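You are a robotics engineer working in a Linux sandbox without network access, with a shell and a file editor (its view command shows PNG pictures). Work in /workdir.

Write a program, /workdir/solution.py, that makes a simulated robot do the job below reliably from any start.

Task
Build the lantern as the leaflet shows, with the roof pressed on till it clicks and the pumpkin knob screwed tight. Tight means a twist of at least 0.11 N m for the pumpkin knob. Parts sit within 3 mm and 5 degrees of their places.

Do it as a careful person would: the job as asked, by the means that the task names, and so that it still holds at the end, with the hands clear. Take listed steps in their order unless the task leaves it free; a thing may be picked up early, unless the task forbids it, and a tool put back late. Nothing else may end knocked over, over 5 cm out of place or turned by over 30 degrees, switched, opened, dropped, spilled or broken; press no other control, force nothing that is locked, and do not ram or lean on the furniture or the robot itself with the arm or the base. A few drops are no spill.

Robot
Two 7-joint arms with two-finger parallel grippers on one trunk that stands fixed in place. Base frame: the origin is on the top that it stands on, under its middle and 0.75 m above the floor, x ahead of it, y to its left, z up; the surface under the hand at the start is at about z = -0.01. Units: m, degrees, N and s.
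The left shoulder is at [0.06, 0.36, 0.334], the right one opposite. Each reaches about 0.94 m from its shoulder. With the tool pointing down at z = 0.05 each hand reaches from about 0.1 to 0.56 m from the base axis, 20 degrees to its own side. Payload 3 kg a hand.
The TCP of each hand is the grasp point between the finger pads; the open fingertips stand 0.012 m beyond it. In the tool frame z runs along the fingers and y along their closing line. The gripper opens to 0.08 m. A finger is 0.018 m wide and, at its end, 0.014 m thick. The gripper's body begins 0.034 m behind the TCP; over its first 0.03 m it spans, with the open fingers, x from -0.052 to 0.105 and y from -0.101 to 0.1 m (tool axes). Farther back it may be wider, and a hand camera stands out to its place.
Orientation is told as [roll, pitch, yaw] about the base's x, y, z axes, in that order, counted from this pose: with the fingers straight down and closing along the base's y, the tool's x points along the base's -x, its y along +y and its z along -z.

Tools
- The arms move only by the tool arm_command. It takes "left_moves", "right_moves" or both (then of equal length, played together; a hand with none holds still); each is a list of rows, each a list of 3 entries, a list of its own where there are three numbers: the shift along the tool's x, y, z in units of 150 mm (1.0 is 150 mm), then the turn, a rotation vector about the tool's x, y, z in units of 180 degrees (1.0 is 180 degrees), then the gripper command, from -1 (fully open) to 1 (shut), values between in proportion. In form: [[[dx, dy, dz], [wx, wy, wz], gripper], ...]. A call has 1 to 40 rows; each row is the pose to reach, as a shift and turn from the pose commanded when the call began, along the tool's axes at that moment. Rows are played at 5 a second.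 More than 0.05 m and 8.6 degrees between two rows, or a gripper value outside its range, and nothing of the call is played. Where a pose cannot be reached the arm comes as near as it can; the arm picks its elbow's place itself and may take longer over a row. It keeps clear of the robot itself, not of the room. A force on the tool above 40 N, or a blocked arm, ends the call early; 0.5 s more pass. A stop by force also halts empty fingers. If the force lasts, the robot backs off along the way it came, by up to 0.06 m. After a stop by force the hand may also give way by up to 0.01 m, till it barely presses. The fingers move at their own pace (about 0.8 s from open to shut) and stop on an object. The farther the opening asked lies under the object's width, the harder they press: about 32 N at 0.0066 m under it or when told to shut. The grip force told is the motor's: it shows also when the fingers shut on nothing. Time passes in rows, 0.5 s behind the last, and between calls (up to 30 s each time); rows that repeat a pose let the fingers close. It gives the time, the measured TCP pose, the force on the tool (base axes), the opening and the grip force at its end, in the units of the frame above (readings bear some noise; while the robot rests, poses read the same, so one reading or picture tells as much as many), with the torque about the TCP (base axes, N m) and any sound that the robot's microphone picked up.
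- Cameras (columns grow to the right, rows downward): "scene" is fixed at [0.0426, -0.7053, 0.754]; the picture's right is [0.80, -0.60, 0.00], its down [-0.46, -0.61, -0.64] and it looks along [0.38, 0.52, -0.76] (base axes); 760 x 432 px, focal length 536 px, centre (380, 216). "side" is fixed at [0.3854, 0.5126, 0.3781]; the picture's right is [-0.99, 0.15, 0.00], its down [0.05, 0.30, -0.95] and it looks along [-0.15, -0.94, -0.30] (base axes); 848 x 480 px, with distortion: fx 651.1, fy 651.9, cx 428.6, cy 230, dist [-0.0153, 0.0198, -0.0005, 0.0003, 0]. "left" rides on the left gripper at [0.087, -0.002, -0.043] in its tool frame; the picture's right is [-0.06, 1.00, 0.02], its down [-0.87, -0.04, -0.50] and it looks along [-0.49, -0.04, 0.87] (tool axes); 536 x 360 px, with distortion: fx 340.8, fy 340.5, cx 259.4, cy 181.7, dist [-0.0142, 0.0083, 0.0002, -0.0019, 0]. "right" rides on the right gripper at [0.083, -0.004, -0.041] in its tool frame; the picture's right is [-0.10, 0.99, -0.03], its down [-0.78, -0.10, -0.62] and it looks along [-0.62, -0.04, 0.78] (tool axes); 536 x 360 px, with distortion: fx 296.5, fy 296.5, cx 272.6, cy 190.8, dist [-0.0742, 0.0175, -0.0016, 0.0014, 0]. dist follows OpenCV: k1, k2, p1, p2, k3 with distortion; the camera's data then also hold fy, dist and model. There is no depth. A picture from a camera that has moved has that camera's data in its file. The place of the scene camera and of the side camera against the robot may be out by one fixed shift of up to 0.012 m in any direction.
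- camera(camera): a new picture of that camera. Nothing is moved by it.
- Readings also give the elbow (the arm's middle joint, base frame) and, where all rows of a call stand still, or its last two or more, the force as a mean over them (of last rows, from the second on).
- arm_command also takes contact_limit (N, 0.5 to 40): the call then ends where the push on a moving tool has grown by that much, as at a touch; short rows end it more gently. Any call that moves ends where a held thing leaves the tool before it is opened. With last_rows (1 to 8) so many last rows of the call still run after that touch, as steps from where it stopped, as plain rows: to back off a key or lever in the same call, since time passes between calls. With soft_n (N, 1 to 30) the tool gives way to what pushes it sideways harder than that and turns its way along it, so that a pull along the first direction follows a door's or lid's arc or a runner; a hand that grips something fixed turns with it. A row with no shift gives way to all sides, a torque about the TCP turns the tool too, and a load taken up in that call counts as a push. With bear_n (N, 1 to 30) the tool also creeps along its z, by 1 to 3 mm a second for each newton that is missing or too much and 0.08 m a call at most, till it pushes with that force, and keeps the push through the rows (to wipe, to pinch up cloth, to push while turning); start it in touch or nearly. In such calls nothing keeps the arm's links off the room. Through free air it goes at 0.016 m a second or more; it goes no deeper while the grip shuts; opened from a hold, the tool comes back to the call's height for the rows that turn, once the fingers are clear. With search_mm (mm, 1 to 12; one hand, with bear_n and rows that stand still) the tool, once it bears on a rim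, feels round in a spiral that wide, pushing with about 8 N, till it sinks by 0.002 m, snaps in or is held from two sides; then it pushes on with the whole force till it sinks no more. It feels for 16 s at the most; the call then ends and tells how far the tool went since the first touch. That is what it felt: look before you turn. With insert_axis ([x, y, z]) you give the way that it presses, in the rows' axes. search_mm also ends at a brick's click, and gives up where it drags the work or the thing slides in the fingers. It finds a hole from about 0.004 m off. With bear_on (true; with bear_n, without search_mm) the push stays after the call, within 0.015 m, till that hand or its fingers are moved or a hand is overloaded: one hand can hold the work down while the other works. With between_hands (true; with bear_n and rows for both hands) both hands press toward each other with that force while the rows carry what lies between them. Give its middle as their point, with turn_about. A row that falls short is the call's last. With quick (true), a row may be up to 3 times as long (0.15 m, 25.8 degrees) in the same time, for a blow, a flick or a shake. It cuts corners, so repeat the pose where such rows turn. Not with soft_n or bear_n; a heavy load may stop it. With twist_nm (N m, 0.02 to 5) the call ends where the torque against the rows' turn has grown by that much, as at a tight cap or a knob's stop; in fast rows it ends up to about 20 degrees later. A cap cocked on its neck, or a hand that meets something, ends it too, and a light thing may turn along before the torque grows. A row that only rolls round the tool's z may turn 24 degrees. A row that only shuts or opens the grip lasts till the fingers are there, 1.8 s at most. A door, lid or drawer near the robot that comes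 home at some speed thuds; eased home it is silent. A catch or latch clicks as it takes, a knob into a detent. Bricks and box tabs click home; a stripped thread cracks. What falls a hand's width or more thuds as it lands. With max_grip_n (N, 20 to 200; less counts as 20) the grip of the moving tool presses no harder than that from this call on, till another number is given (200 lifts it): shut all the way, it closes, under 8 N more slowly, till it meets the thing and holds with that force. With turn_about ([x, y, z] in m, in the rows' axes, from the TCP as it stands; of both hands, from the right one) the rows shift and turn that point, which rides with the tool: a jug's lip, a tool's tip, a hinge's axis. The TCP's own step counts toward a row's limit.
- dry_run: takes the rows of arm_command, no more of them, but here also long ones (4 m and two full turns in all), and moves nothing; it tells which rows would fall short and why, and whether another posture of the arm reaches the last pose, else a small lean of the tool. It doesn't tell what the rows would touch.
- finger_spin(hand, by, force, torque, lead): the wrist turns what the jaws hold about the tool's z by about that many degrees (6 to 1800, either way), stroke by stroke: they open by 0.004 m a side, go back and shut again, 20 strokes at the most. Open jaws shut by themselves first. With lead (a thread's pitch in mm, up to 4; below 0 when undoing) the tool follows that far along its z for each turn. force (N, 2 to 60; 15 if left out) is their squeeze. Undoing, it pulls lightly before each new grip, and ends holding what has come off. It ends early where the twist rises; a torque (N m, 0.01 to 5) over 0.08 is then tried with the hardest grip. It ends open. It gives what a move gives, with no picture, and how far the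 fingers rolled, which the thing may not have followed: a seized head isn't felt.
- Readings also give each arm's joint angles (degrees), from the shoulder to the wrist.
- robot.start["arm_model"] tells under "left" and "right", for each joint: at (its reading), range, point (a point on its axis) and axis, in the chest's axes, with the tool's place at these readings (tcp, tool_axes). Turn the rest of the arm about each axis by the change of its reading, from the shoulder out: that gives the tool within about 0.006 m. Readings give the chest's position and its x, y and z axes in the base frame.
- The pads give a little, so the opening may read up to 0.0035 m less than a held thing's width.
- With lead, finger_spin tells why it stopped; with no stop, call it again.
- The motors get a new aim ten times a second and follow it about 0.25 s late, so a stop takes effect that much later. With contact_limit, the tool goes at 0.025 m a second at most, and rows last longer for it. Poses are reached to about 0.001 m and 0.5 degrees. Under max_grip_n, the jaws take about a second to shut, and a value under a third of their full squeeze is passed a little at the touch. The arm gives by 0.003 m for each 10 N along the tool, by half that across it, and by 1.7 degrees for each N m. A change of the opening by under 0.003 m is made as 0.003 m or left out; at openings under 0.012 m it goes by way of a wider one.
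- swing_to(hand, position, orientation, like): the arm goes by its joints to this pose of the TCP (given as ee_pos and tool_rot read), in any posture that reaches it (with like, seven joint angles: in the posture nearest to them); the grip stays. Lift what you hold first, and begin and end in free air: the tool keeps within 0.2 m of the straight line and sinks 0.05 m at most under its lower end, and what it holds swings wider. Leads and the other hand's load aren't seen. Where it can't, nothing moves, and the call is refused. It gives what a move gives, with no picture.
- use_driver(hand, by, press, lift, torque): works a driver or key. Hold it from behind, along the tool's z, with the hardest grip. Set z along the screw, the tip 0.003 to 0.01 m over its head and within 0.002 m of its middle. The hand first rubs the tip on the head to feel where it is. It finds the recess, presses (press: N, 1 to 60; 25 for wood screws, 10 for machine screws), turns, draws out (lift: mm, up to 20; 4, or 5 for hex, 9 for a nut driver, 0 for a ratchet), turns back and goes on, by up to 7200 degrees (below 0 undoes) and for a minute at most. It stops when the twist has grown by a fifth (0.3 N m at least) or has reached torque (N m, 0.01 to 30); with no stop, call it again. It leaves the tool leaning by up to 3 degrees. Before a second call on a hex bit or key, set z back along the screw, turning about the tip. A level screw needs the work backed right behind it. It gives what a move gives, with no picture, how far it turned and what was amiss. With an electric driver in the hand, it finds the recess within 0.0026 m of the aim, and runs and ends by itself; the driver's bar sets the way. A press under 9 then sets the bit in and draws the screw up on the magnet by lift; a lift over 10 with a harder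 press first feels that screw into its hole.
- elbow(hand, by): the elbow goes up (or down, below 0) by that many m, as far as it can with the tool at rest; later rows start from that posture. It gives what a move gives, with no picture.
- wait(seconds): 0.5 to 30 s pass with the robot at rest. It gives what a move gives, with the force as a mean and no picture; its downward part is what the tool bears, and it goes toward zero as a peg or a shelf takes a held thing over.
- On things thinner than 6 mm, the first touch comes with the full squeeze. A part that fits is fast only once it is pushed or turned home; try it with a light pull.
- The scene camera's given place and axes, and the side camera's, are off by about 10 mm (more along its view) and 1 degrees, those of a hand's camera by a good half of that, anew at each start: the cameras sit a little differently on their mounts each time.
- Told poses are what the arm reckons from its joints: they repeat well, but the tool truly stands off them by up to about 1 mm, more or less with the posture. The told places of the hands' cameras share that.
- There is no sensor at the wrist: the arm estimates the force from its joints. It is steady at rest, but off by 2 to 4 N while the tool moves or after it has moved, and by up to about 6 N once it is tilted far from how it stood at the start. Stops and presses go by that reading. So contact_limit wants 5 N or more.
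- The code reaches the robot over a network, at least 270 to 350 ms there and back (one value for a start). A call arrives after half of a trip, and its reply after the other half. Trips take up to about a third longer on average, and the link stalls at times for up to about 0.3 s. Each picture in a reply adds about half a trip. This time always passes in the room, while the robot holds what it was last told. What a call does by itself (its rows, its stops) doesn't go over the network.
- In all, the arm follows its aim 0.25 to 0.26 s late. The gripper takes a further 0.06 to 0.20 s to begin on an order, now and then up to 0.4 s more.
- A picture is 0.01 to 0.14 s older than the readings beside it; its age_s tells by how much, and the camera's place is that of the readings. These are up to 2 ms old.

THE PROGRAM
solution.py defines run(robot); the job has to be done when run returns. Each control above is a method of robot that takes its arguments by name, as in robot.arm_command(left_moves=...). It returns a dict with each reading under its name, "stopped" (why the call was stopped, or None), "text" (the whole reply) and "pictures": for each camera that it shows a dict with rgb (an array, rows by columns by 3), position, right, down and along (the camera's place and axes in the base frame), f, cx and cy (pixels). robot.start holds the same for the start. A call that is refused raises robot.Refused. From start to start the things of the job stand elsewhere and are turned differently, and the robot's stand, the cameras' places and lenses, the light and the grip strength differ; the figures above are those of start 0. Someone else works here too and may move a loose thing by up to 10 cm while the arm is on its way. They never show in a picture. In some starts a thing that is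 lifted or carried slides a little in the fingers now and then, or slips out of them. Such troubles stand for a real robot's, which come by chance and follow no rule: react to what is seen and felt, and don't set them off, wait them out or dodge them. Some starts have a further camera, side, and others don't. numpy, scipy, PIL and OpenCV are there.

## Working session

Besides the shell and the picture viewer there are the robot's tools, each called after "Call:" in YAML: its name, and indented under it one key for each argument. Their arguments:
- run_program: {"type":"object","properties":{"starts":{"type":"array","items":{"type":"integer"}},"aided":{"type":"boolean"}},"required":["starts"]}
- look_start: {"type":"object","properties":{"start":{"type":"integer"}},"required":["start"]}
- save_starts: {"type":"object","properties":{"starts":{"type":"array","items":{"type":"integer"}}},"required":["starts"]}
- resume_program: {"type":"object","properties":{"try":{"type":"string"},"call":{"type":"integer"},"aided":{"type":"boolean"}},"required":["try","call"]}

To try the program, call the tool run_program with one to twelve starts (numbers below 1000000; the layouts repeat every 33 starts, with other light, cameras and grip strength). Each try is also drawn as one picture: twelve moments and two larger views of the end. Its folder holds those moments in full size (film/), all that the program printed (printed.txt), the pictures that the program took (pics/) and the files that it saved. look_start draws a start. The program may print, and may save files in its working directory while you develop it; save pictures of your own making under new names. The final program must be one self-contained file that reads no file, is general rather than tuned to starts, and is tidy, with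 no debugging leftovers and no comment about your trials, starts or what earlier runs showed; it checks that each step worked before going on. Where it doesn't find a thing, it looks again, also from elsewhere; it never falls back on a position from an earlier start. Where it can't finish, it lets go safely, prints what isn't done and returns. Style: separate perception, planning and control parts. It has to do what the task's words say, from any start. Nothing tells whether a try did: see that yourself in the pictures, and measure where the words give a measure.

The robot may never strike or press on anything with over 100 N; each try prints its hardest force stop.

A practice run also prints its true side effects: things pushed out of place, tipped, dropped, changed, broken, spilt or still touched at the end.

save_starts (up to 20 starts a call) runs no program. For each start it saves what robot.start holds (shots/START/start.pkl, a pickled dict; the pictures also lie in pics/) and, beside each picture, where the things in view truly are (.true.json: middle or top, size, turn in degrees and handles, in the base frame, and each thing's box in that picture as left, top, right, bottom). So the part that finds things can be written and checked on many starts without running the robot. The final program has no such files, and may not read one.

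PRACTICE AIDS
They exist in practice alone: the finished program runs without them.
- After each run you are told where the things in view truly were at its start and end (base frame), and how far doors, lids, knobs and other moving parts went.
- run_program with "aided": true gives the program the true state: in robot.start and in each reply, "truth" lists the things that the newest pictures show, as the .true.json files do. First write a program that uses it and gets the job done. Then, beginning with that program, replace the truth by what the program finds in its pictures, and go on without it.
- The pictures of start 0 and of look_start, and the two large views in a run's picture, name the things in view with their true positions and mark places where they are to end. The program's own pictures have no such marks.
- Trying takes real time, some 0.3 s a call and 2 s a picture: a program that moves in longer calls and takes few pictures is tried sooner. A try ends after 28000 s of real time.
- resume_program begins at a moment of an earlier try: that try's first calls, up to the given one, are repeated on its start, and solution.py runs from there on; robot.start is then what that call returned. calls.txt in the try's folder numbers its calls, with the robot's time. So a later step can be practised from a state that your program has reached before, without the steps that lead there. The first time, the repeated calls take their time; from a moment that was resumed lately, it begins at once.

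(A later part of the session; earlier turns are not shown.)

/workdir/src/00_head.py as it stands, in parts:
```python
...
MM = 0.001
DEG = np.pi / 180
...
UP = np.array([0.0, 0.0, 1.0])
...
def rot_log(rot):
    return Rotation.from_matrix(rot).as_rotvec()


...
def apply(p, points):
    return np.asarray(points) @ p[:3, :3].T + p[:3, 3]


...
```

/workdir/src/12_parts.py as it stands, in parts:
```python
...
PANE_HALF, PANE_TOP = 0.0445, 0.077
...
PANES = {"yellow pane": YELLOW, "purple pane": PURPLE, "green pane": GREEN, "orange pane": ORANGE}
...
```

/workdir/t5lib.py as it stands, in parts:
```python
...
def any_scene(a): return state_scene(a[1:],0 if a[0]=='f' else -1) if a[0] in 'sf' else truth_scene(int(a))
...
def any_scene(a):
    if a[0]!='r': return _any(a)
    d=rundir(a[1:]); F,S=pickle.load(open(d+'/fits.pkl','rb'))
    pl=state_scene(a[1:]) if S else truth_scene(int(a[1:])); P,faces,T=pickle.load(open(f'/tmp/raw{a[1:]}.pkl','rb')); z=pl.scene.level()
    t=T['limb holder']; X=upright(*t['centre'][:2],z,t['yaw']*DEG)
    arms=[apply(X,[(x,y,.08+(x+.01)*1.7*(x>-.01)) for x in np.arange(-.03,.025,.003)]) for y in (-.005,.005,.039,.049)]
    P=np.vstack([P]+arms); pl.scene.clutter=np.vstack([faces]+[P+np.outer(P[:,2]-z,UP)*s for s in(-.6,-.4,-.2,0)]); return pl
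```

View /workdir/v/a.png

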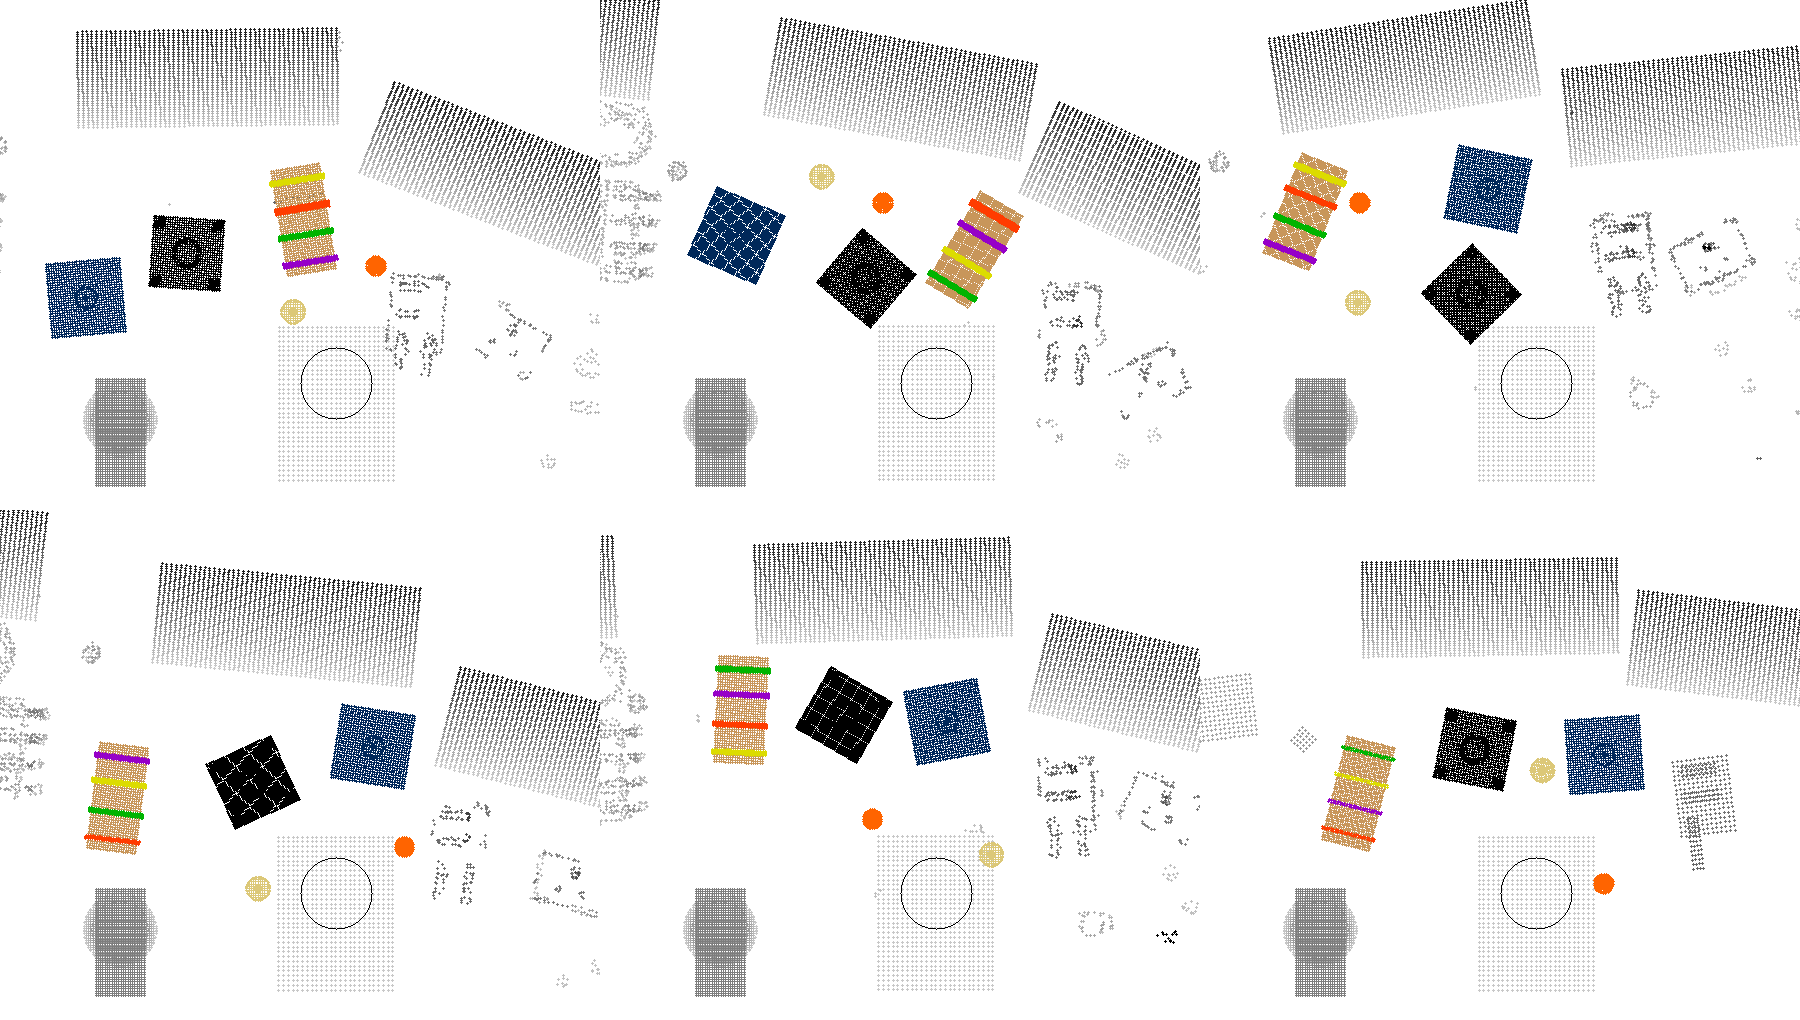

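```bash
cd /workdir; ls -la runs/027_start5 | head; tail -n 4 runs/027_start5/calls.txt | cut -c1-300; tail -c 600 runs/027_start5/printed.txt; echo; echo ---; ./sh 30 | awk '/#535 /,/#566 /' | cut -c1-190
```

```text
total 1724
drwxr-xr-x  4 agent agent    4096 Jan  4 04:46 .
drwxr-xr-x 73 agent agent    4096 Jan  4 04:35 ..
-rw-r--r--  1 agent agent    7807 Jan  1  1970 calls.txt
drwxr-xr-x  2 agent agent    4096 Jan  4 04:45 film
-rw-r--r--  1 agent agent 1565329 Jan  1  1970 film.png
drwxr-xr-x  2 agent agent   12288 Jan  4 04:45 pics
-rw-r--r--  1 agent agent   45275 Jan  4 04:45 printed.txt
-rw-r--r--  1 agent agent  107131 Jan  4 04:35 solution.py
392 638.5 s arm_command
393 641.7 s arm_command
394 643.2 s swing_to
395 644.5 s swing_to
ft 638.5 [0.1167, -0.1911, 0.0143] [-0.1, 0.1, -120.2] q [ 82  35   2 124  -3  22 -34]  F [-0.6, -1.2, 0.1] 0.17 g 0.0296 39.0 
  #393 arm_command left 641.7 [0.1168, -0.1908, 0.0994] [-0.1, 0.1, -120.2] q [ 82  23   2 126  -1  31 -35]  F [-0.5, 1.7, -0.1] 0.04 g 0.0296 39.4 
STEP knob at 393 cpu 50
  #394 swing_to left 643.2 [0.1669, -0.1843, 0.171] [6.6, -1.0, -131.8] q [ 78  12   2 130  -7  31 -47] dq 2 F [-1.9, 0.1, -1.6] 0.02 g 0.0296 38.7 
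  #395 swing_to left 644.5 [0.3094, -0.1352, 0.1978] [-0.1, -0.1, -106.6] q [ 63  11   0 125   0  43 -44] dq 1 F [-0.5, 1.2, -1.4] 0.0 g 0.0296 38.9 

---
  #535 swing_to left 867.1 [0.4177,0.0283,0.2865] [-1.2,-24.9,-136.4] q [  37   -4   -2  130   27   63 -116] dq 1 F [-0.8,-1.4,0.2] -0.19 g 0.0483 0.0 
  #537 camera right cpu 81
  #538 camera left cpu 81
  update frame=22/51~26+51/67~16 holder=69/71~0+44/44~0 *roof=205/232~17+74/99~16 *knob=30/30~0+12/20~0
  misfit knob [[0.11,0.96,-29.7],[0.11,0.96,-29.53],[0.11,0.95,-29.45],[0.11,0.96,-29.78]]
  #539 go right 872.7 [0.2596,-0.0945,0.1615] [0.2,0.0,96.2] q [ 51 -18   2 168   2  30 -44]  F [-0.6,-1.1,1.2] 0.25 g 0.0297 38.0 
  #541 camera right cpu 81
  #542 camera left cpu 81
  update frame=31/64~31+54/67~13 holder=42/45~1+44/44~0 *roof=155/240~37+73/97~15 *knob=26/30~4+12/25~2
  misfit knob [[-0.36,0.44,-3.88],[-0.36,0.44,-3.75],[-0.36,0.44,-3.75],[-0.36,0.44,-3.88]]
  #543 go right 878.0 [0.2591,-0.0934,0.1578] [0.3,0.6,96.1] q [ 51 -17   2 168   1  30 -44]  F [-0.4,0.5,-0.1] 0.14 g 0.0297 38.0 
  #545 camera right cpu 81
  #546 camera left cpu 81
  update frame=37/68~28+51/65~14 holder=30/32~1+44/44~0 *roof=177/239~11+70/92~14 *knob=26/30~4+10/18~1
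  misfit knob [[-0.04,-0.32,0.18],[-0.04,-0.32,0.13],[-0.04,-0.32,0.16],[-0.04,-0.32,0.15]]
  #547 go right 883.6 [0.2591,-0.0935,0.1578] [0.5,0.3,95.9] q [ 51 -17   2 168   2  30 -44]  F [0.0,-1.5,2.3] 0.14 g 0.0297 37.9 
  #549 camera right cpu 81
  #550 camera left cpu 81
  update frame=34/68~30+52/65~13 holder=34/35~1+44/44~0 *roof=174/239~10+69/92~15 *knob=26/29~3+9/19~2
  misfit knob [[0.01,-0.42,0.08],[0.01,-0.42,0.32],[0.01,-0.42,0.22],[0.01,-0.42,0.19]]
  #551 go right 889.1 [0.259,-0.0936,0.1579] [0.3,0.7,96.1] q [ 51 -17   3 168   1  30 -43]  F [0.9,0.0,0.6] 0.15 g 0.0297 38.5 
  #553 camera right cpu 82
  #554 camera left cpu 82
  update frame=39/69~27+50/65~15 holder=28/28~0+44/44~0 *roof=174/237~9+69/93~15 *knob=25/28~2+10/20~1
  misfit knob [[0.13,-0.09,0.0],[0.13,-0.09,0.04],[0.13,-0.09,0.04],[0.13,-0.09,-0.0]]
  #555 go right 893.7 [0.2587,-0.0938,0.152] [0.2,0.7,96.1] q [ 51 -16   3 168   1  28 -43]  F [0.5,0.5,2.2] 0.16 g 0.0297 38.1 {'heard': 'pop'}
  #557 camera right cpu 82
  #558 camera left cpu 82
  update frame=36/71~32+50/65~15 holder=18/22~1+43/44~1 *roof=116/229~53+67/91~15 *knob=25/30~5+13/20~0
  depth knob [[0.77,-0.13,3.24],[0.77,-0.13,3.32],[0.77,-0.13,3.34],[0.77,-0.13,3.21]]
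  #559 go right 898.8 [0.259,-0.094,0.1518] [0.2,0.7,36.3] q [ 42 -16  13 168   8  29  11]  F [0.1,-1.8,0.3] 0.01 g 0.0297 37.7 
  #560 go right 900.5 [0.259,-0.094,0.1518] [0.2,0.7,36.3] q [ 42 -16  13 168   8  29  11]  F [0.2,-1.7,0.5] 0.03 g 0.0417 0.1 
  #561 go right 904.5 [0.26,-0.0943,0.151] [0.0,-0.1,156.1] q [ 62 -16 -10 168  -6  28 -99]  F [-1.0,-2.3,0.2] 0.06 g 0.0417 0.1 
  #562 go right 905.9 [0.2599,-0.0944,0.152] [-0.1,-0.1,156.1] q [ 62 -16 -10 168  -6  28 -99]  F [-0.7,-2.3,1.5] -0.04 g 0.0297 37.7 
  #563 go right 910.2 [0.2586,-0.0948,0.1516] [0.0,0.1,36.0] q [ 42 -16  13 168   8  28  12]  F [-7.3,-1.2,4.0] 0.05 g 0.0297 37.8 
  #565 camera right cpu 82
  #566 camera left cpu 82
```

```bash
cd /workdir && ./sh 27 | awk '/#376 /,/#407 /' | cut -c1-190; cat ov.py
```

```text
  #376 swing_to right 671.1 [0.4498,0.0116,0.2639] [-8.0,-13.6,8.4] q [134  28 -89 130  19  45  25] dq 0 F [-0.5,-1.1,0.7] 0.08 g 0.052 0.0 
  #377 swing_to right 673.5 [0.2437,0.0544,0.1248] [-0.2,-0.1,12.1] q [143  26 -72 144  44  36  23] dq 3 F [-0.1,-0.4,0.3] -0.07 g 0.052 0.0 
  #379 camera right cpu 86
  update frame=4/20~16 *roof=164/169~5
  #380 dry_run right {}
  #381 go right 679.2 [0.2436,0.0554,0.0697] [-0.2,-0.1,12.1] q [130  32 -56 141  56  32  15]  F [-0.1,-0.7,1.0] -0.01 g 0.052 0.2 
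  #383 camera right cpu 86
  update *roof=182/236~18
  #384 go right 683.4 [0.2439,0.0552,0.0396] [-0.2,-0.1,12.5] q [124  36 -49 139  61  30  11]  F [-0.1,-0.6,0.1] 0.01 g 0.052 0.0 
  #385 go right 685.4 [0.2439,0.0552,0.0397] [-0.2,-0.1,12.5] q [124  36 -49 139  61  30  11]  F [0.9,0.0,0.9] 0.05 g 0.0351 40.7 
  #386 go right 688.7 [0.2438,0.0557,0.1249] [-0.2,0.0,12.5] q [142  26 -71 143  44  36  23]  F [-0.3,-0.6,-1.7] -0.19 g 0.0351 41.2 
STEP roof at 386 cpu 86
  #387 swing_to right 691.9 [0.377,0.1307,0.2421] [22.4,-8.5,14.0] q [122  16 -66 129  51  31   2] dq 4 F [0.0,-0.5,-1.6] -0.09 g 0.0351 40.4 
  #388 swing_to right 694.0 [0.4316,0.037,0.3389] [16.7,-24.4,44.8] q [ 82 -12 -37 137  19  30 -18] dq 1 F [0.3,0.1,-2.1] -0.01 g 0.0351 41.1 
  #389 swing_to right 696.6 [0.4358,-0.1059,0.5535] [-44.8,-26.3,95.0] q [ 38 -43  -4 145 -15  28 -39] dq 0 F [0.9,-1.2,-1.7] -0.08 g 0.0351 41.4 
  #390 swing_to right 699.1 [0.2915,-0.127,0.1756] [0.1,0.0,96.8] q [ 45 -22   0 168   0  33 -52] dq 0 F [-0.7,-0.3,-1.7] -0.07 g 0.0351 41.0 
  #391 swing_to left 702.0 [0.2394,0.7117,0.4762] [11.6,-1.2,53.8] q [-71 -32  11 129  -6  79  -7] dq 3 F [1.4,-1.8,0.4] -0.02 g 0.0161 0.1 
  #392 swing_to left 704.4 [0.468,0.4453,0.3138] [-18.4,-1.2,-30.9] q [-32 -14  14 135  17  73 -57] dq 2 F [-0.3,-1.9,0.2] 0.06 g 0.0161 0.0 
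  #393 swing_to left 706.8 [0.3694,0.1086,0.1757] [-32.3,-29.5,-96.5] q [  15    4   10  140   37   67 -105] dq 0 F [-0.5,-1.3,1.7] -0.02 g 0.0161 0.0 
  #394 swing_to left 708.5 [0.4035,-0.032,0.1629] [4.3,-37.4,-145.4] q [  17   16   22  128   41   52 -135] dq 0 F [0.1,-1.2,0.3] 0.0 g 0.0161 0.0 
  #396 camera right cpu 87
  #397 camera left cpu 87
  update *frame=0/6~0+81/125~43 holder=0/0~0+55/61~6 candle=0/0~0+12/15~1 yellow=0/0~0+22/24~1 purple=0/0~0+12/14~1 green=0/0~0+16/16~0 orange=0/0~0+17/18~0 *roof=33/153~7+61/88~14
  update *frame=1/6~0+88/127~37 holder=0/0~0+55/61~6 candle=0/0~0+14/16~1 yellow=0/0~0+22/24~1 purple=0/0~0+13/14~1 green=0/0~0+16/16~0 orange=0/0~0+18/19~0 *roof=35/153~7+62/90~14
Setback: the roof was not where it had been
STEP roof at 397 cpu 88
  #398 go left 712.6 [0.4079,-0.0279,0.1718] [4.4,-37.4,-145.2] q [  17   15   22  128   40   53 -134]  F [-1.5,-2.7,-1.7] -0.13 g 0.0161 0.1 
  #399 swing_to left 715.4 [0.4248,0.1684,0.2944] [-28.6,-1.8,-71.3] q [  8  -8  11 132  20  79 -61] dq 0 F [-0.1,-2.2,2.0] -0.03 g 0.0161 0.2 
  #400 swing_to left 718.1 [0.491,0.3602,0.5389] [-0.1,-4.9,0.1] q [  0 -25   0 115   0  85   0] dq 0 F [1.3,-1.7,1.1] 0.04 g 0.0161 0.0 
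  #401 swing_to left 721.3 [0.4729,0.1211,0.3957] [-20.3,-21.9,-61.1] q [ 17 -16   3 130  33  68 -58] dq 1 F [-1.0,-1.6,0.9] 0.14 g 0.0161 0.0 
  #402 swing_to left 723.5 [0.4602,0.0322,0.3409] [-21.9,-17.7,-73.4] q [ 22  -4   8 123  31  67 -60] dq 3 F [-0.1,-0.8,1.2] 0.03 g 0.0161 0.1 
  #403 swing_to left 727.1 [0.4033,-0.0322,0.1637] [4.7,-37.4,-145.5] q [  18   16   22  128   41   52 -135] dq 0 F [-1.5,0.0,0.6] 0.12 g 0.0161 0.0 
  #405 camera right cpu 89
  #406 camera left cpu 89
  update *frame=1/7~0+80/126~46 holder=0/0~0+55/61~6 candle=0/0~0+15/16~0 yellow=0/0~0+21/23~1 purple=0/0~0+14/14~0 green=0/0~0+16/16~0 orange=0/0~0+18/19~0 *roof=34/153~6+65/92~14
  update *frame=0/6~0+81/126~44 holder=0/0~0+56/61~5 candle=0/0~0+15/16~0 yellow=0/0~0+22/24~1 purple=0/0~0+14/14~0 green=0/0~0+16/16~0 orange=0/0~0+18/19~0 *roof=34/153~6+65/94~15
Setback: the roof was not where it had been
STEP roof at 406 cpu 89
  #407 go left 731.1 [0.4077,-0.0282,0.1723] [4.7,-37.4,-145.5] q [  17   15   22  128   41   53 -135]  F [-1.1,-2.5,0.9] -0.07 g 0.0161 0.0 
"""ov.py RUN n1 n2 ... : overlays of the last fit at call n (or raw picture)"""
from lib import *
os.system("rm -f v/a.png")
run=sys.argv[1]; d=run if '/' in run else sorted(glob.glob(f'runs/*_start{run}'))[-1]; L=load(d); F,S=pickle.load(open(d+'/fits.pkl','rb')); ims=[]
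rig=Rig(Fake(L[0][2]))
for n in map(int,sys.argv[2:]):
    f=[f for f in F if f[0]>=n]; 
    if not f or f[0][0]>n+3:
        while L[n][0]!='camera': n+=1
        im=cv2.resize(list(L[n][2]['pictures'].values())[0]['rgb'][...,::-1],None,fx=2,fy=2); cv2.putText(im,str(n),(3,22),0,.8,(0,255,255),2); ims.append(im); continue
    n=f[0][0]; f=[x for x in f if x[0]==n][-1]; b=Belief(f[1],f[2],np.zeros((6*len(f[1]),)*2))
    for j,(h,st) in enumerate(f[3]):
        k=n-len(f[3])+1+j; rig.reading=[r for c,_,r in L[:k] if isinstance(r,dict) and 'left_ee_pos' in r][-1]
        v=View(L[k][2]['pictures'][h],h,st,rig.arms[h].bracket,rig.balls()); im=draw(b,v); cv2.putText(im,f'{k} {h}',(3,22),0,.8,(0,255,255),2); ims.append(im)
mont(ims,'v/a.png',2 if len(ims)<7 else 3,900 if len(ims)<7 else 620)
```

```bash
cd /workdir && python3 ov.py 27 383 397; cp v/a.png v/b.png; python3 ov.py 30 347 554 558
```

```text
(no output)
```

View /workdir/v/b.png

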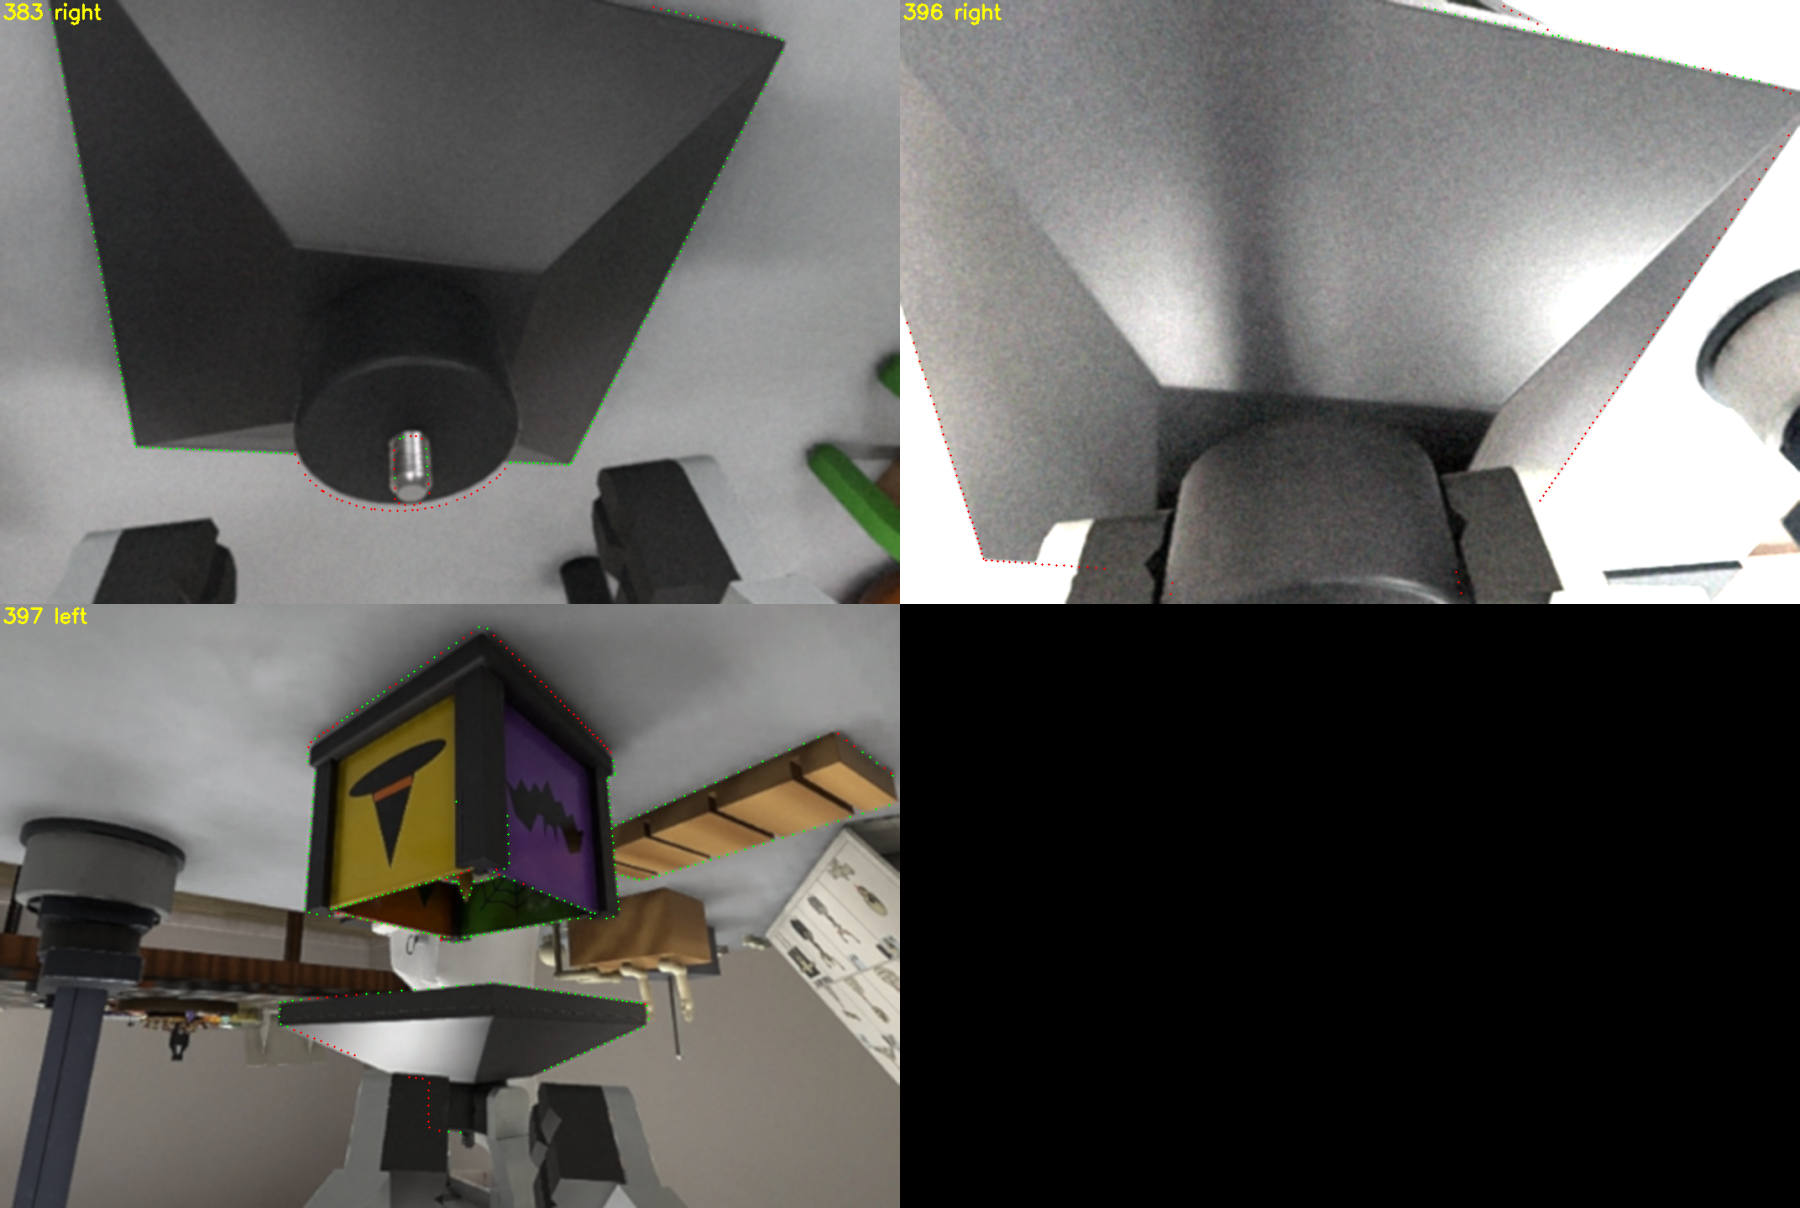

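View /workdir/v/a.png

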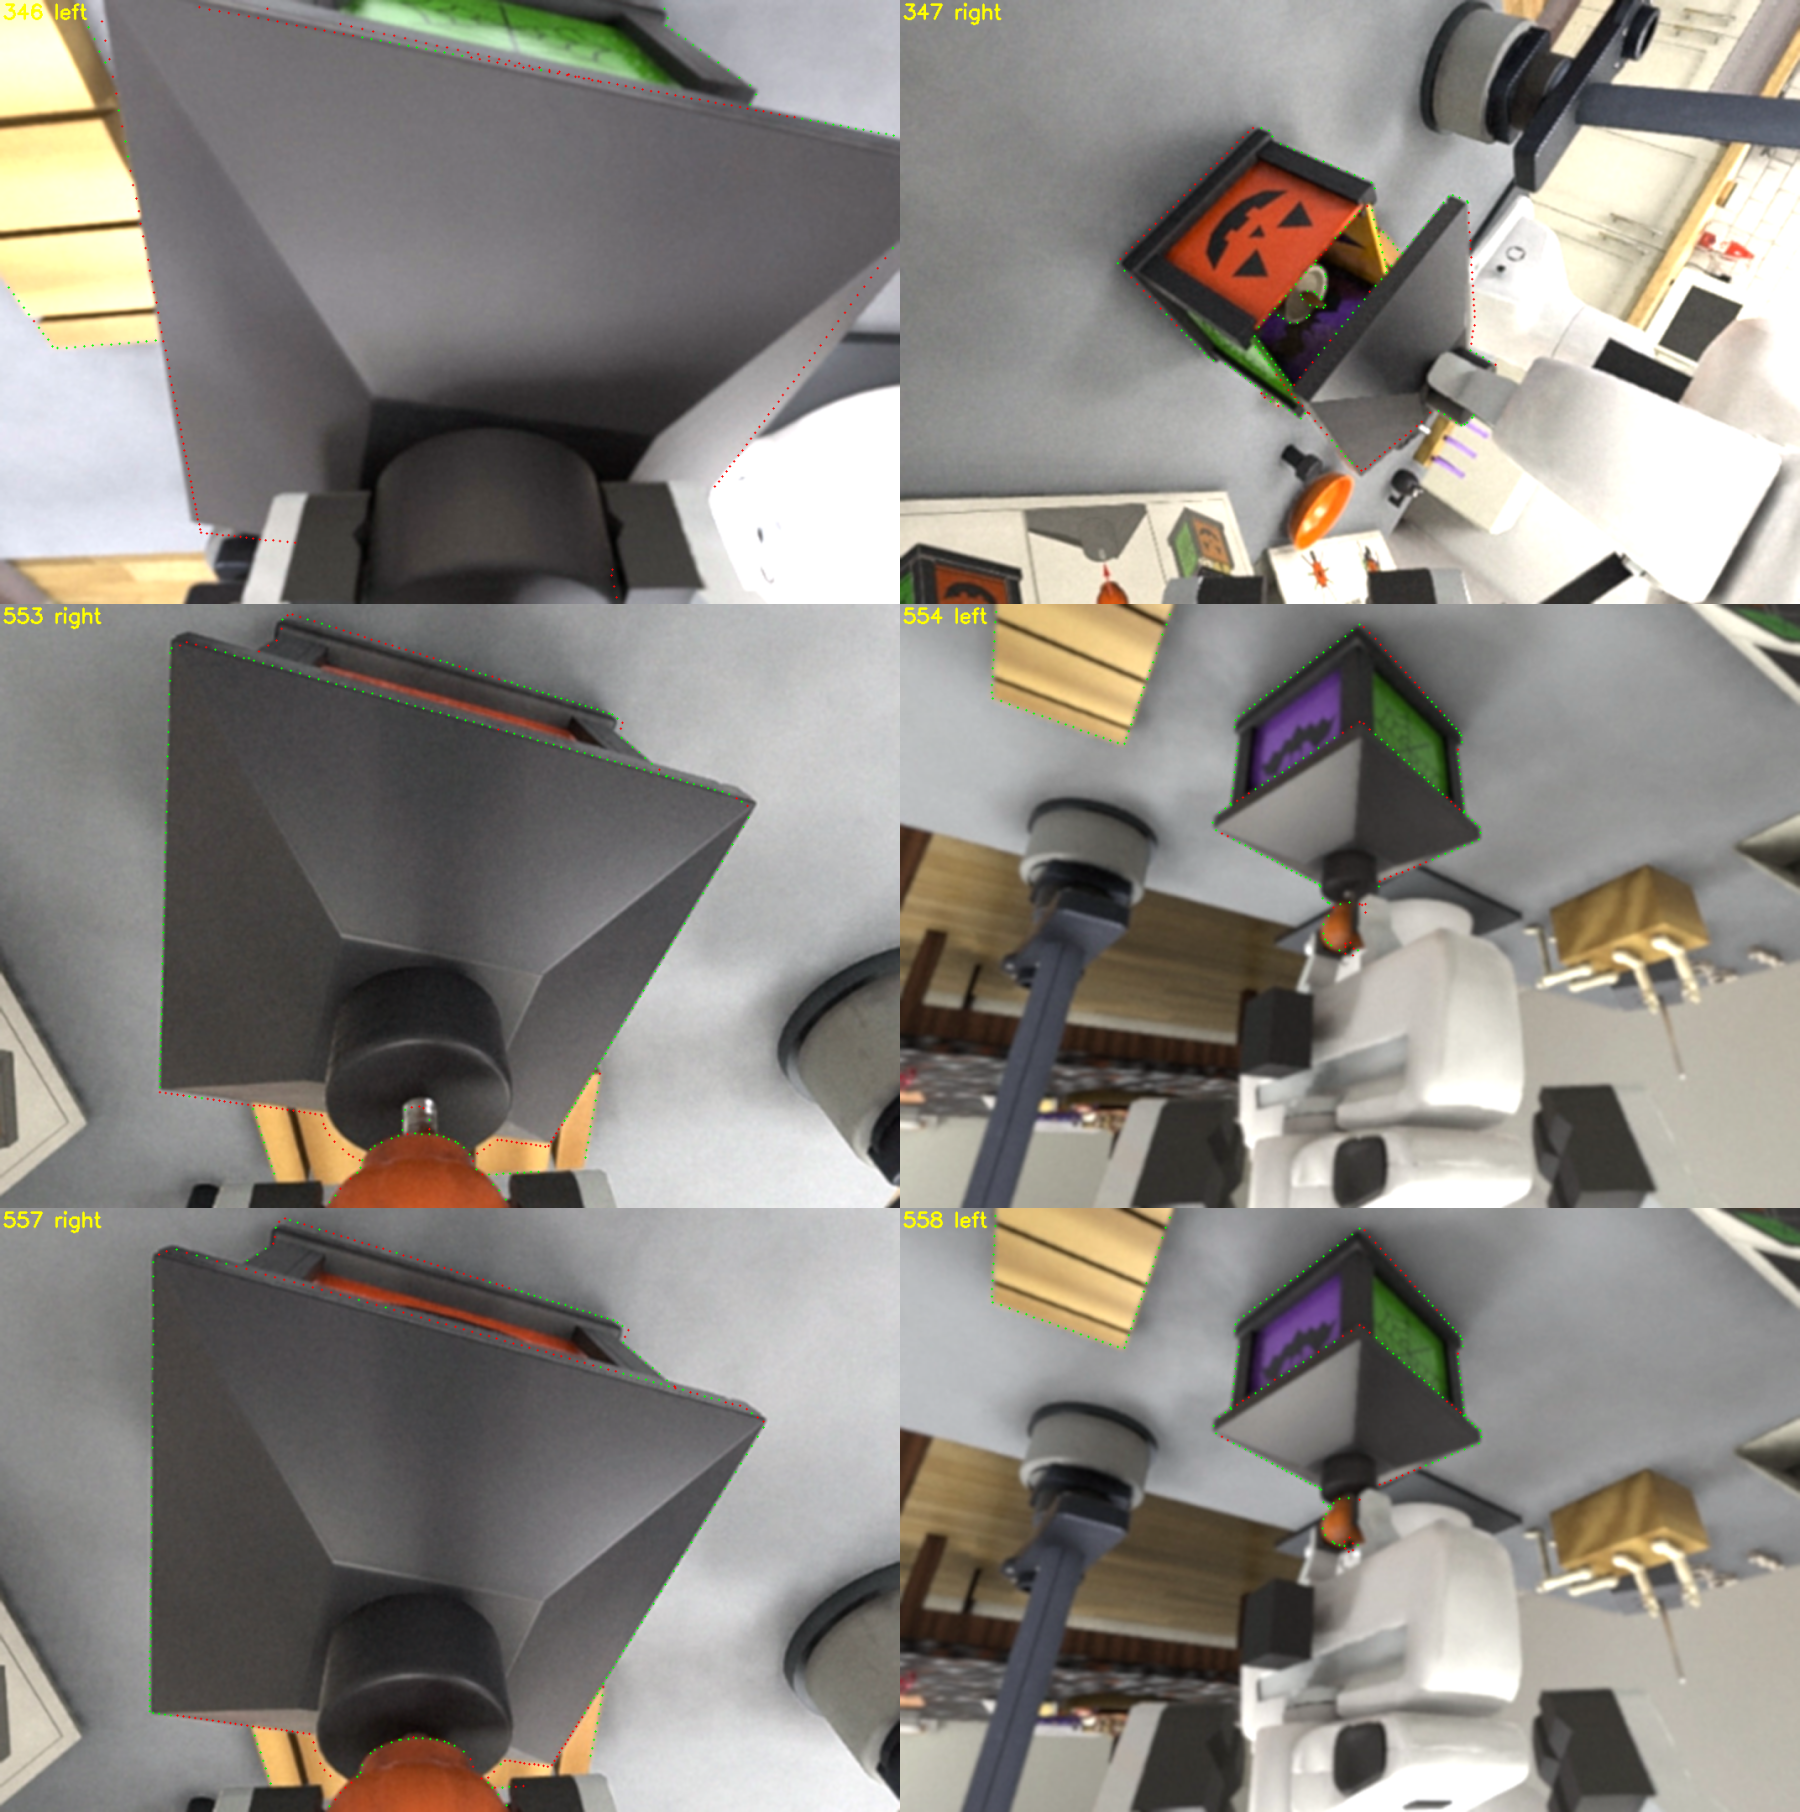

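```bash
cd /workdir && free -m; cat /sys/fs/cgroup/memory.max /sys/fs/cgroup/memory.events 2>/dev/null; grep -o "'heard': '[^']*'" runs/*/printed.txt | awk -F"'" '{print $4}' | sort | uniq -c; grep -H "'heard': '[^s]" runs/*/printed.txt | cut -c1-220; ./sh 29 | awk '/STEP orange/,/STEP roof/' | grep -E "depth|PLAN|Setb|stopped" | cut -c1-170
```

```text
               total        used        free      shared  buff/cache   available
Mem:            3984         380        3125          13         717        3603
Swap:              0           0           0
      2 pop
      1 pop, thud
     27 snap
      3 thud
runs/025_start6/printed.txt:  #492 swing_to left 890.3 [0.4675, -0.071, 0.8128] [2.1, -38.8, -63.0] q [ 35   9  10  47   8  87 -15] dq 3 F [-0.4, 1.1, 0.6] -0.18 g 0.0295 38.8 {'heard': 'pop'}
runs/025_start9/printed.txt:  #471 swing_to left 839.6 [0.491, 0.3591, 0.5385] [0.1, -5.3, -0.1] q [ -1 -25   1 115   0  85   0] dq 1 F [0.5, 2.1, 0.3] -0.07 g 0.0295 38.1 {'heard': 'pop, thud'}
runs/026_start19/printed.txt:  #302 swing_to left 493.1 [0.2575, -0.257, 0.2168] [0.6, -24.6, -89.8] q [ 57  18  15 122   9  17 -27] dq 10 F [-1.1, -0.8, 0.9] 0.29 g 0.0 24.0 {'stopped': 'stopped (left hand): the held th
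runs/026_start21/printed.txt:  #180 swing_to right 290.2 [0.4266, 0.1081, 0.2102] [-7.5, 4.2, 131.0] q [ 50  14   2 122 -10  38 -71] dq 1 F [0.2, 0.2, 2.7] 0.02 g 0.0 30.7 {'stopped': 'stopped (right hand): the held thin
runs/027_start30/printed.txt:  #555 arm_command right 893.7 [0.2587, -0.0938, 0.152] [0.2, 0.7, 96.1] q [ 51 -16   3 168   1  28 -43]  F [0.5, 0.5, 2.2] 0.16 g 0.0297 38.1 {'heard': 'pop'}
runs/027_start31/printed.txt:  #327 swing_to left 567.8 [0.2924, 0.028, 0.1551] [4.8, 1.6, -148.5] q [ 51  -6   4 158  -2  22 -91] dq 11 F [2.9, -2.1, 0.6] -0.15 g 0.0 25.9 {'stopped': 'stopped (left hand): the held thin
  PLAN orange pane [('left',3.0,[-56,22,0,-136,0,158,22]),None]
  depth orange pane [[0.19,0.06,3.58],[0.27,0.16,3.32],[0.23,0.11,3.45],[0.23,0.11,3.45]]
  depth orange pane [[-0.17,0.16,3.71],[-0.24,0.08,3.67],[-0.21,0.12,3.68],[-0.21,0.12,3.69]]
  depth orange pane [[0.8,0.46,3.75],[0.8,0.46,3.47],[0.8,0.46,3.61],[0.8,0.46,3.61]]
  depth orange pane [[-0.71,0.02,4.32],[-0.73,0.01,4.61],[-0.72,0.01,4.47],[-0.72,0.01,4.46]]
  depth orange pane [[0.66,-0.02,3.93],[0.6,-0.08,3.81],[0.63,-0.05,3.87],[0.63,-0.05,3.87]]
  depth orange pane [[-0.63,0.29,4.13],[-0.53,0.42,3.74],[-0.58,0.35,3.94],[-0.58,0.36,3.94]]
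  depth orange pane [[0.09,-0.7,4.01],[0.85,0.22,3.56],[0.49,-0.25,3.79],[0.46,-0.23,3.78]]
  depth orange pane [[-0.21,0.88,3.32],[-0.79,0.2,3.96],[-0.51,0.55,3.64],[-0.49,0.53,3.64]]
```

```bash
cd /workdir && ./sh 29 | awk '/STEP orange/,/STEP roof/' | grep -A12 "depth orange" | grep -v -E "camera|misfit" | sed -n '1,24p;48,70p' | cut -c1-260
```

```text
  depth orange pane [[0.19,0.06,3.58],[0.27,0.16,3.32],[0.23,0.11,3.45],[0.23,0.11,3.45]]
  #336 go left 610.2 [0.097,-0.1731,0.1044] [0.0,-0.1,140.2] q [  40   28   44  129  -34   36 -110]  F [0.9,-1.0,-0.2] 0.08 g 0.003 42.1 {'left hand out of reach,approached as far as the arm can': "row 12 (row 12: the arm would meet the robot's body; short by 
  update *frame=127/144~14+51/76~25 roof=0/0~0+16/18~2 candle=78/99~6+0/0~0 green=30/64~33+0/0~0 *orange=45/73~28+25/25~0
  #340 go left 614.1 [0.0971,-0.1731,0.1044] [0.0,-0.1,140.2] q [  40   28   44  129  -34   36 -110]  F [0.9,-1.0,-0.1] 0.1 g 0.003 41.4 {'left hand out of reach,approached as far as the arm can': "row 1 (row 1: the arm would meet the robot's body; short by 0.
  update *frame=124/145~18+51/76~25 roof=0/0~0+16/18~2 candle=77/99~10+0/0~0 green=29/64~33+0/0~0 *orange=47/73~26+25/25~0
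  #344 go left 620.8 [0.097,-0.1725,0.1568] [0.0,-0.1,140.2] q [  34   21   52  130  -26   40 -116]  F [1.9,-0.1,-0.1] -0.03 g 0.003 41.6 
  update *frame=112/149~27+60/85~23 roof=0/0~0+16/18~2 candle=45/65~15+11/13~2 yellow=35/35~0+8/8~0 purple=24/24~0+6/6~0 green=43/83~35+0/1~0 *orange=86/99~13+54/58~2
--
  depth orange pane [[-0.17,0.16,3.71],[-0.24,0.08,3.67],[-0.21,0.12,3.68],[-0.21,0.12,3.69]]
  #372 go left 661.3 [0.0981,-0.1731,0.1059] [-0.1,-0.1,140.0] q [  39   28   45  129  -35   36 -110]  F [1.2,-0.6,-1.3] 0.28 g 0.003 41.9 {'left hand out of reach,approached as far as the arm can': "row 12 (row 12: the arm would meet the robot's body; short b
  update *frame=129/145~12+53/77~24 roof=0/0~0+16/18~2 candle=78/97~9+0/0~0 green=32/66~34+0/0~0 *orange=49/74~25+24/24~0
  #376 go left 665.1 [0.0981,-0.173,0.1059] [-0.1,-0.1,140.0] q [  39   28   45  129  -35   36 -110]  F [1.2,-0.5,-1.3] 0.27 g 0.003 42.4 {'left hand out of reach,approached as far as the arm can': "row 1 (row 1: the arm would meet the robot's body; short by 0
  update *frame=134/145~7+53/77~24 roof=0/0~0+16/18~2 candle=80/98~9+0/0~0 green=32/66~34+0/0~0 *orange=48/74~26+24/24~0
  #380 go left 671.5 [0.0968,-0.1726,0.1562] [-0.1,0.0,140.5] q [  33   22   52  129  -27   40 -115]  F [0.7,-0.5,0.2] 0.08 g 0.003 41.8 
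  update *frame=112/149~27+61/85~23 holder=0/0~0+10/11~0 roof=0/0~0+16/18~2 candle=50/67~13+12/13~1 yellow=34/35~1+8/8~0 purple=25/25~0+6/6~0 green=42/82~35+0/0~0 *orange=86/99~13+54/57~1
--
  depth orange pane [[0.8,0.46,3.75],[0.8,0.46,3.47],[0.8,0.46,3.61],[0.8,0.46,3.61]]
  #412 go left 717.8 [0.0976,-0.1731,0.1057] [0.2,0.1,140.1] q [  39   28   46  129  -36   36 -109]  F [-0.1,0.3,-1.7] 0.17 g 0.003 41.8 {'left hand out of reach,approached as far as the arm can': "row 12 (row 12: the arm would meet the robot's body; short by 
  update *frame=118/144~23+51/77~26 roof=0/0~0+16/18~2 candle=79/97~7+0/0~0 green=31/66~34+0/0~0 *orange=43/74~31+24/24~0
  #416 go left 721.6 [0.0974,-0.173,0.1041] [0.2,0.1,140.1] q [  39   29   45  129  -36   36 -109]  F [0.5,1.2,-0.7] 0.12 g 0.003 41.8 {'left hand out of reach,approached as far as the arm can': "row 1 (row 1: the arm would meet the robot's body; short by 0.00
  update *frame=123/147~20+51/76~25 roof=0/0~0+16/18~2 candle=80/98~7+0/0~0 green=33/64~31+0/0~0 *orange=46/75~29+25/25~0
  #420 go left 728.3 [0.0982,-0.1737,0.1579] [0.1,-0.4,140.1] q [  33   22   52  129  -26   41 -116]  F [0.3,0.0,-1.5] 0.05 g 0.003 42.3 
  update *frame=110/150~25+61/85~23 holder=0/0~0+10/11~0 roof=0/0~0+16/18~2 candle=42/66~19+14/16~2 yellow=35/35~0+8/8~0 purple=25/25~0+6/6~0 green=46/84~34+1/1~0 *orange=85/99~13+56/58~0
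--
--
  depth orange pane [[0.09,-0.7,4.01],[0.85,0.22,3.56],[0.49,-0.25,3.79],[0.46,-0.23,3.78]]
  #572 go left 945.7 [0.0971,-0.1723,0.1036] [0.3,-0.2,140.4] q [  40   28   44  129  -34   35 -110]  F [1.8,-1.2,0.5] 0.22 g 0.003 42.5 {'left hand out of reach,approached as far as the arm can': "row 12 (row 12: the arm would meet the robot's body; short by 
  update *frame=137/150~12+49/75~26 roof=0/0~0+16/18~2 candle=77/98~8+0/0~0 green=33/65~31+0/0~0 *orange=44/74~30+25/25~0
  #576 go left 949.5 [0.0971,-0.1723,0.1037] [0.3,-0.2,140.4] q [  40   28   44  129  -34   35 -110]  F [1.6,-1.2,0.6] 0.21 g 0.003 42.3 {'left hand out of reach,approached as far as the arm can': "row 1 (row 1: the arm would meet the robot's body; short by 0.
  update *frame=130/150~19+50/76~26 roof=0/0~0+16/18~2 candle=80/98~7+0/0~0 green=32/65~32+0/0~0 *orange=45/74~29+25/25~0
  #580 go left 956.2 [0.0967,-0.1724,0.1567] [0.4,0.3,141.0] q [  34   21   52  130  -26   39 -115]  F [2.2,-0.3,-0.4] 0.05 g 0.003 42.6 
  update *frame=108/146~27+62/86~23 roof=0/0~0+16/18~2 candle=46/67~19+11/13~2 yellow=34/35~1+8/8~0 purple=23/23~0+6/6~0 green=42/83~35+0/1~0 *orange=86/99~13+54/59~2
--
  depth orange pane [[-0.21,0.88,3.32],[-0.79,0.2,3.96],[-0.51,0.55,3.64],[-0.49,0.53,3.64]]
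  #600 go left 986.2 [0.0973,-0.1724,0.0736] [0.0,0.3,139.1] q [  44   32   40  128  -39   32 -108]  F [1.1,0.5,1.5] 0.37 g 0.003 42.1 
  #601 go left 987.9 [0.0976,-0.1722,0.0725] [0.0,0.3,138.6] q [  44   32   40  128  -39   32 -108]  F [0.6,-0.7,0.4] 0.03 g 0.016 0.1 
  #602 go left 990.3 [0.0969,-0.1715,0.1327] [0.0,0.3,138.6] q [  37   24   48  130  -30   38 -114]  F [-0.1,0.7,-0.5] 0.08 g 0.016 0.0 
  update frame=184/229~28+51/76~24 roof=0/0~0+16/18~2 candle=53/77~15+18/18~0 yellow=36/37~1+8/8~0 purple=11/11~0+6/6~0 green=39/77~38+12/13~0 *orange=60/71~11+19/20~0
  seated orange pane [[-0.18,-0.05,-0.04],[0.09,0.28,-0.16],[-0.04,0.11,-0.09],[-0.05,0.12,-0.1]]
STEP roof at 605 cpu 92
```

```bash
cd /workdir && python3 why.py f24 "yellow pane" | cut -c1-150; python3 - <<'E'
from t5lib import *
pl=any_scene('f24'); b=pl.scene.belief
for p in PANES: print(p,(b.poses[p][:3,3]/MM).round(1),(rot_log(b.poses[p][:3,:3])/DEG).round(1), (apply(b.poses[p],PANE_TOP*UP)/MM).round(1))
E
python3 why.py f12 "green pane" | cut -c1-150
```

```text
left 1 0
right 1 0
   tilt 45 yaw 99 room -1.1 [-16.  -5.  -3.] arm 23.4 [ 23. 224. 221. 166.] [  66.   46.  -73. -148.   83.   90.    8.]
yellow pane [  0.1 -69.4   6.4] [-3.5 -0.   0.1] [  0.1 -64.6  83.3]
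purple pane [-0.2 68.9  6.7] [-3.3  0.   0. ] [-0.2 73.3 83.6]
green pane [ 0.  22.8  6.8] [-3.4 -0.   0. ] [-0.  27.4 83.7]
orange pane [ -0.9 -23.3   7.1] [-4.9 -0.   0.8] [ -1.  -16.6  83.8]
left 15 8
   tilt 20 yaw -121 room 11.5 [40. 23. 13.] arm 40.0 [ 40. 108. 101. 384.] [-24.  84. -72. -84.  75. 127. 198.]
   tilt 30 yaw -121 room 6.5 [40. 15. 17.] arm 40.0 [ 40.  56.  70. 394.] [ -50.   52.  -28.  -94.   -9.  160. -116.]
   tilt 20 yaw -121 room 5.8 [40. 20.  9.] arm 40.0 [ 40. 107.  96. 385.] [-25.  85. -72. -83.  76. 126. 198.]
   tilt 30 yaw -121 room 1.6 [40. 12. 12.] arm 40.0 [ 40.  53.  65. 395.] [ -51.   53.  -27.  -93.   -9.  160. -116.]
right 19 9
   tilt 20 yaw -121 room 11.5 [40. 23. 13.] arm 40.0 [ 40. 210. 107. 111.] [  36.   18.  -13. -156.  161.  204. -198.]
   tilt 30 yaw -121 room 6.5 [40. 15. 17.] arm 40.0 [ 40. 211. 120. 109.] [  40.   26.  -13. -150.  161.  211. -194.]
   tilt 20 yaw -121 room 5.8 [40. 20.  9.] arm 40.0 [ 40. 210. 102. 111.] [  36.   20.  -14. -155.  161.  203. -198.]
   tilt -20 yaw 59 room 3.1 [40. 10.  7.] arm 40.0 [ 40. 192. 102.  45.] [  80.   42.  -75. -161. -126.  211. -106.]
```

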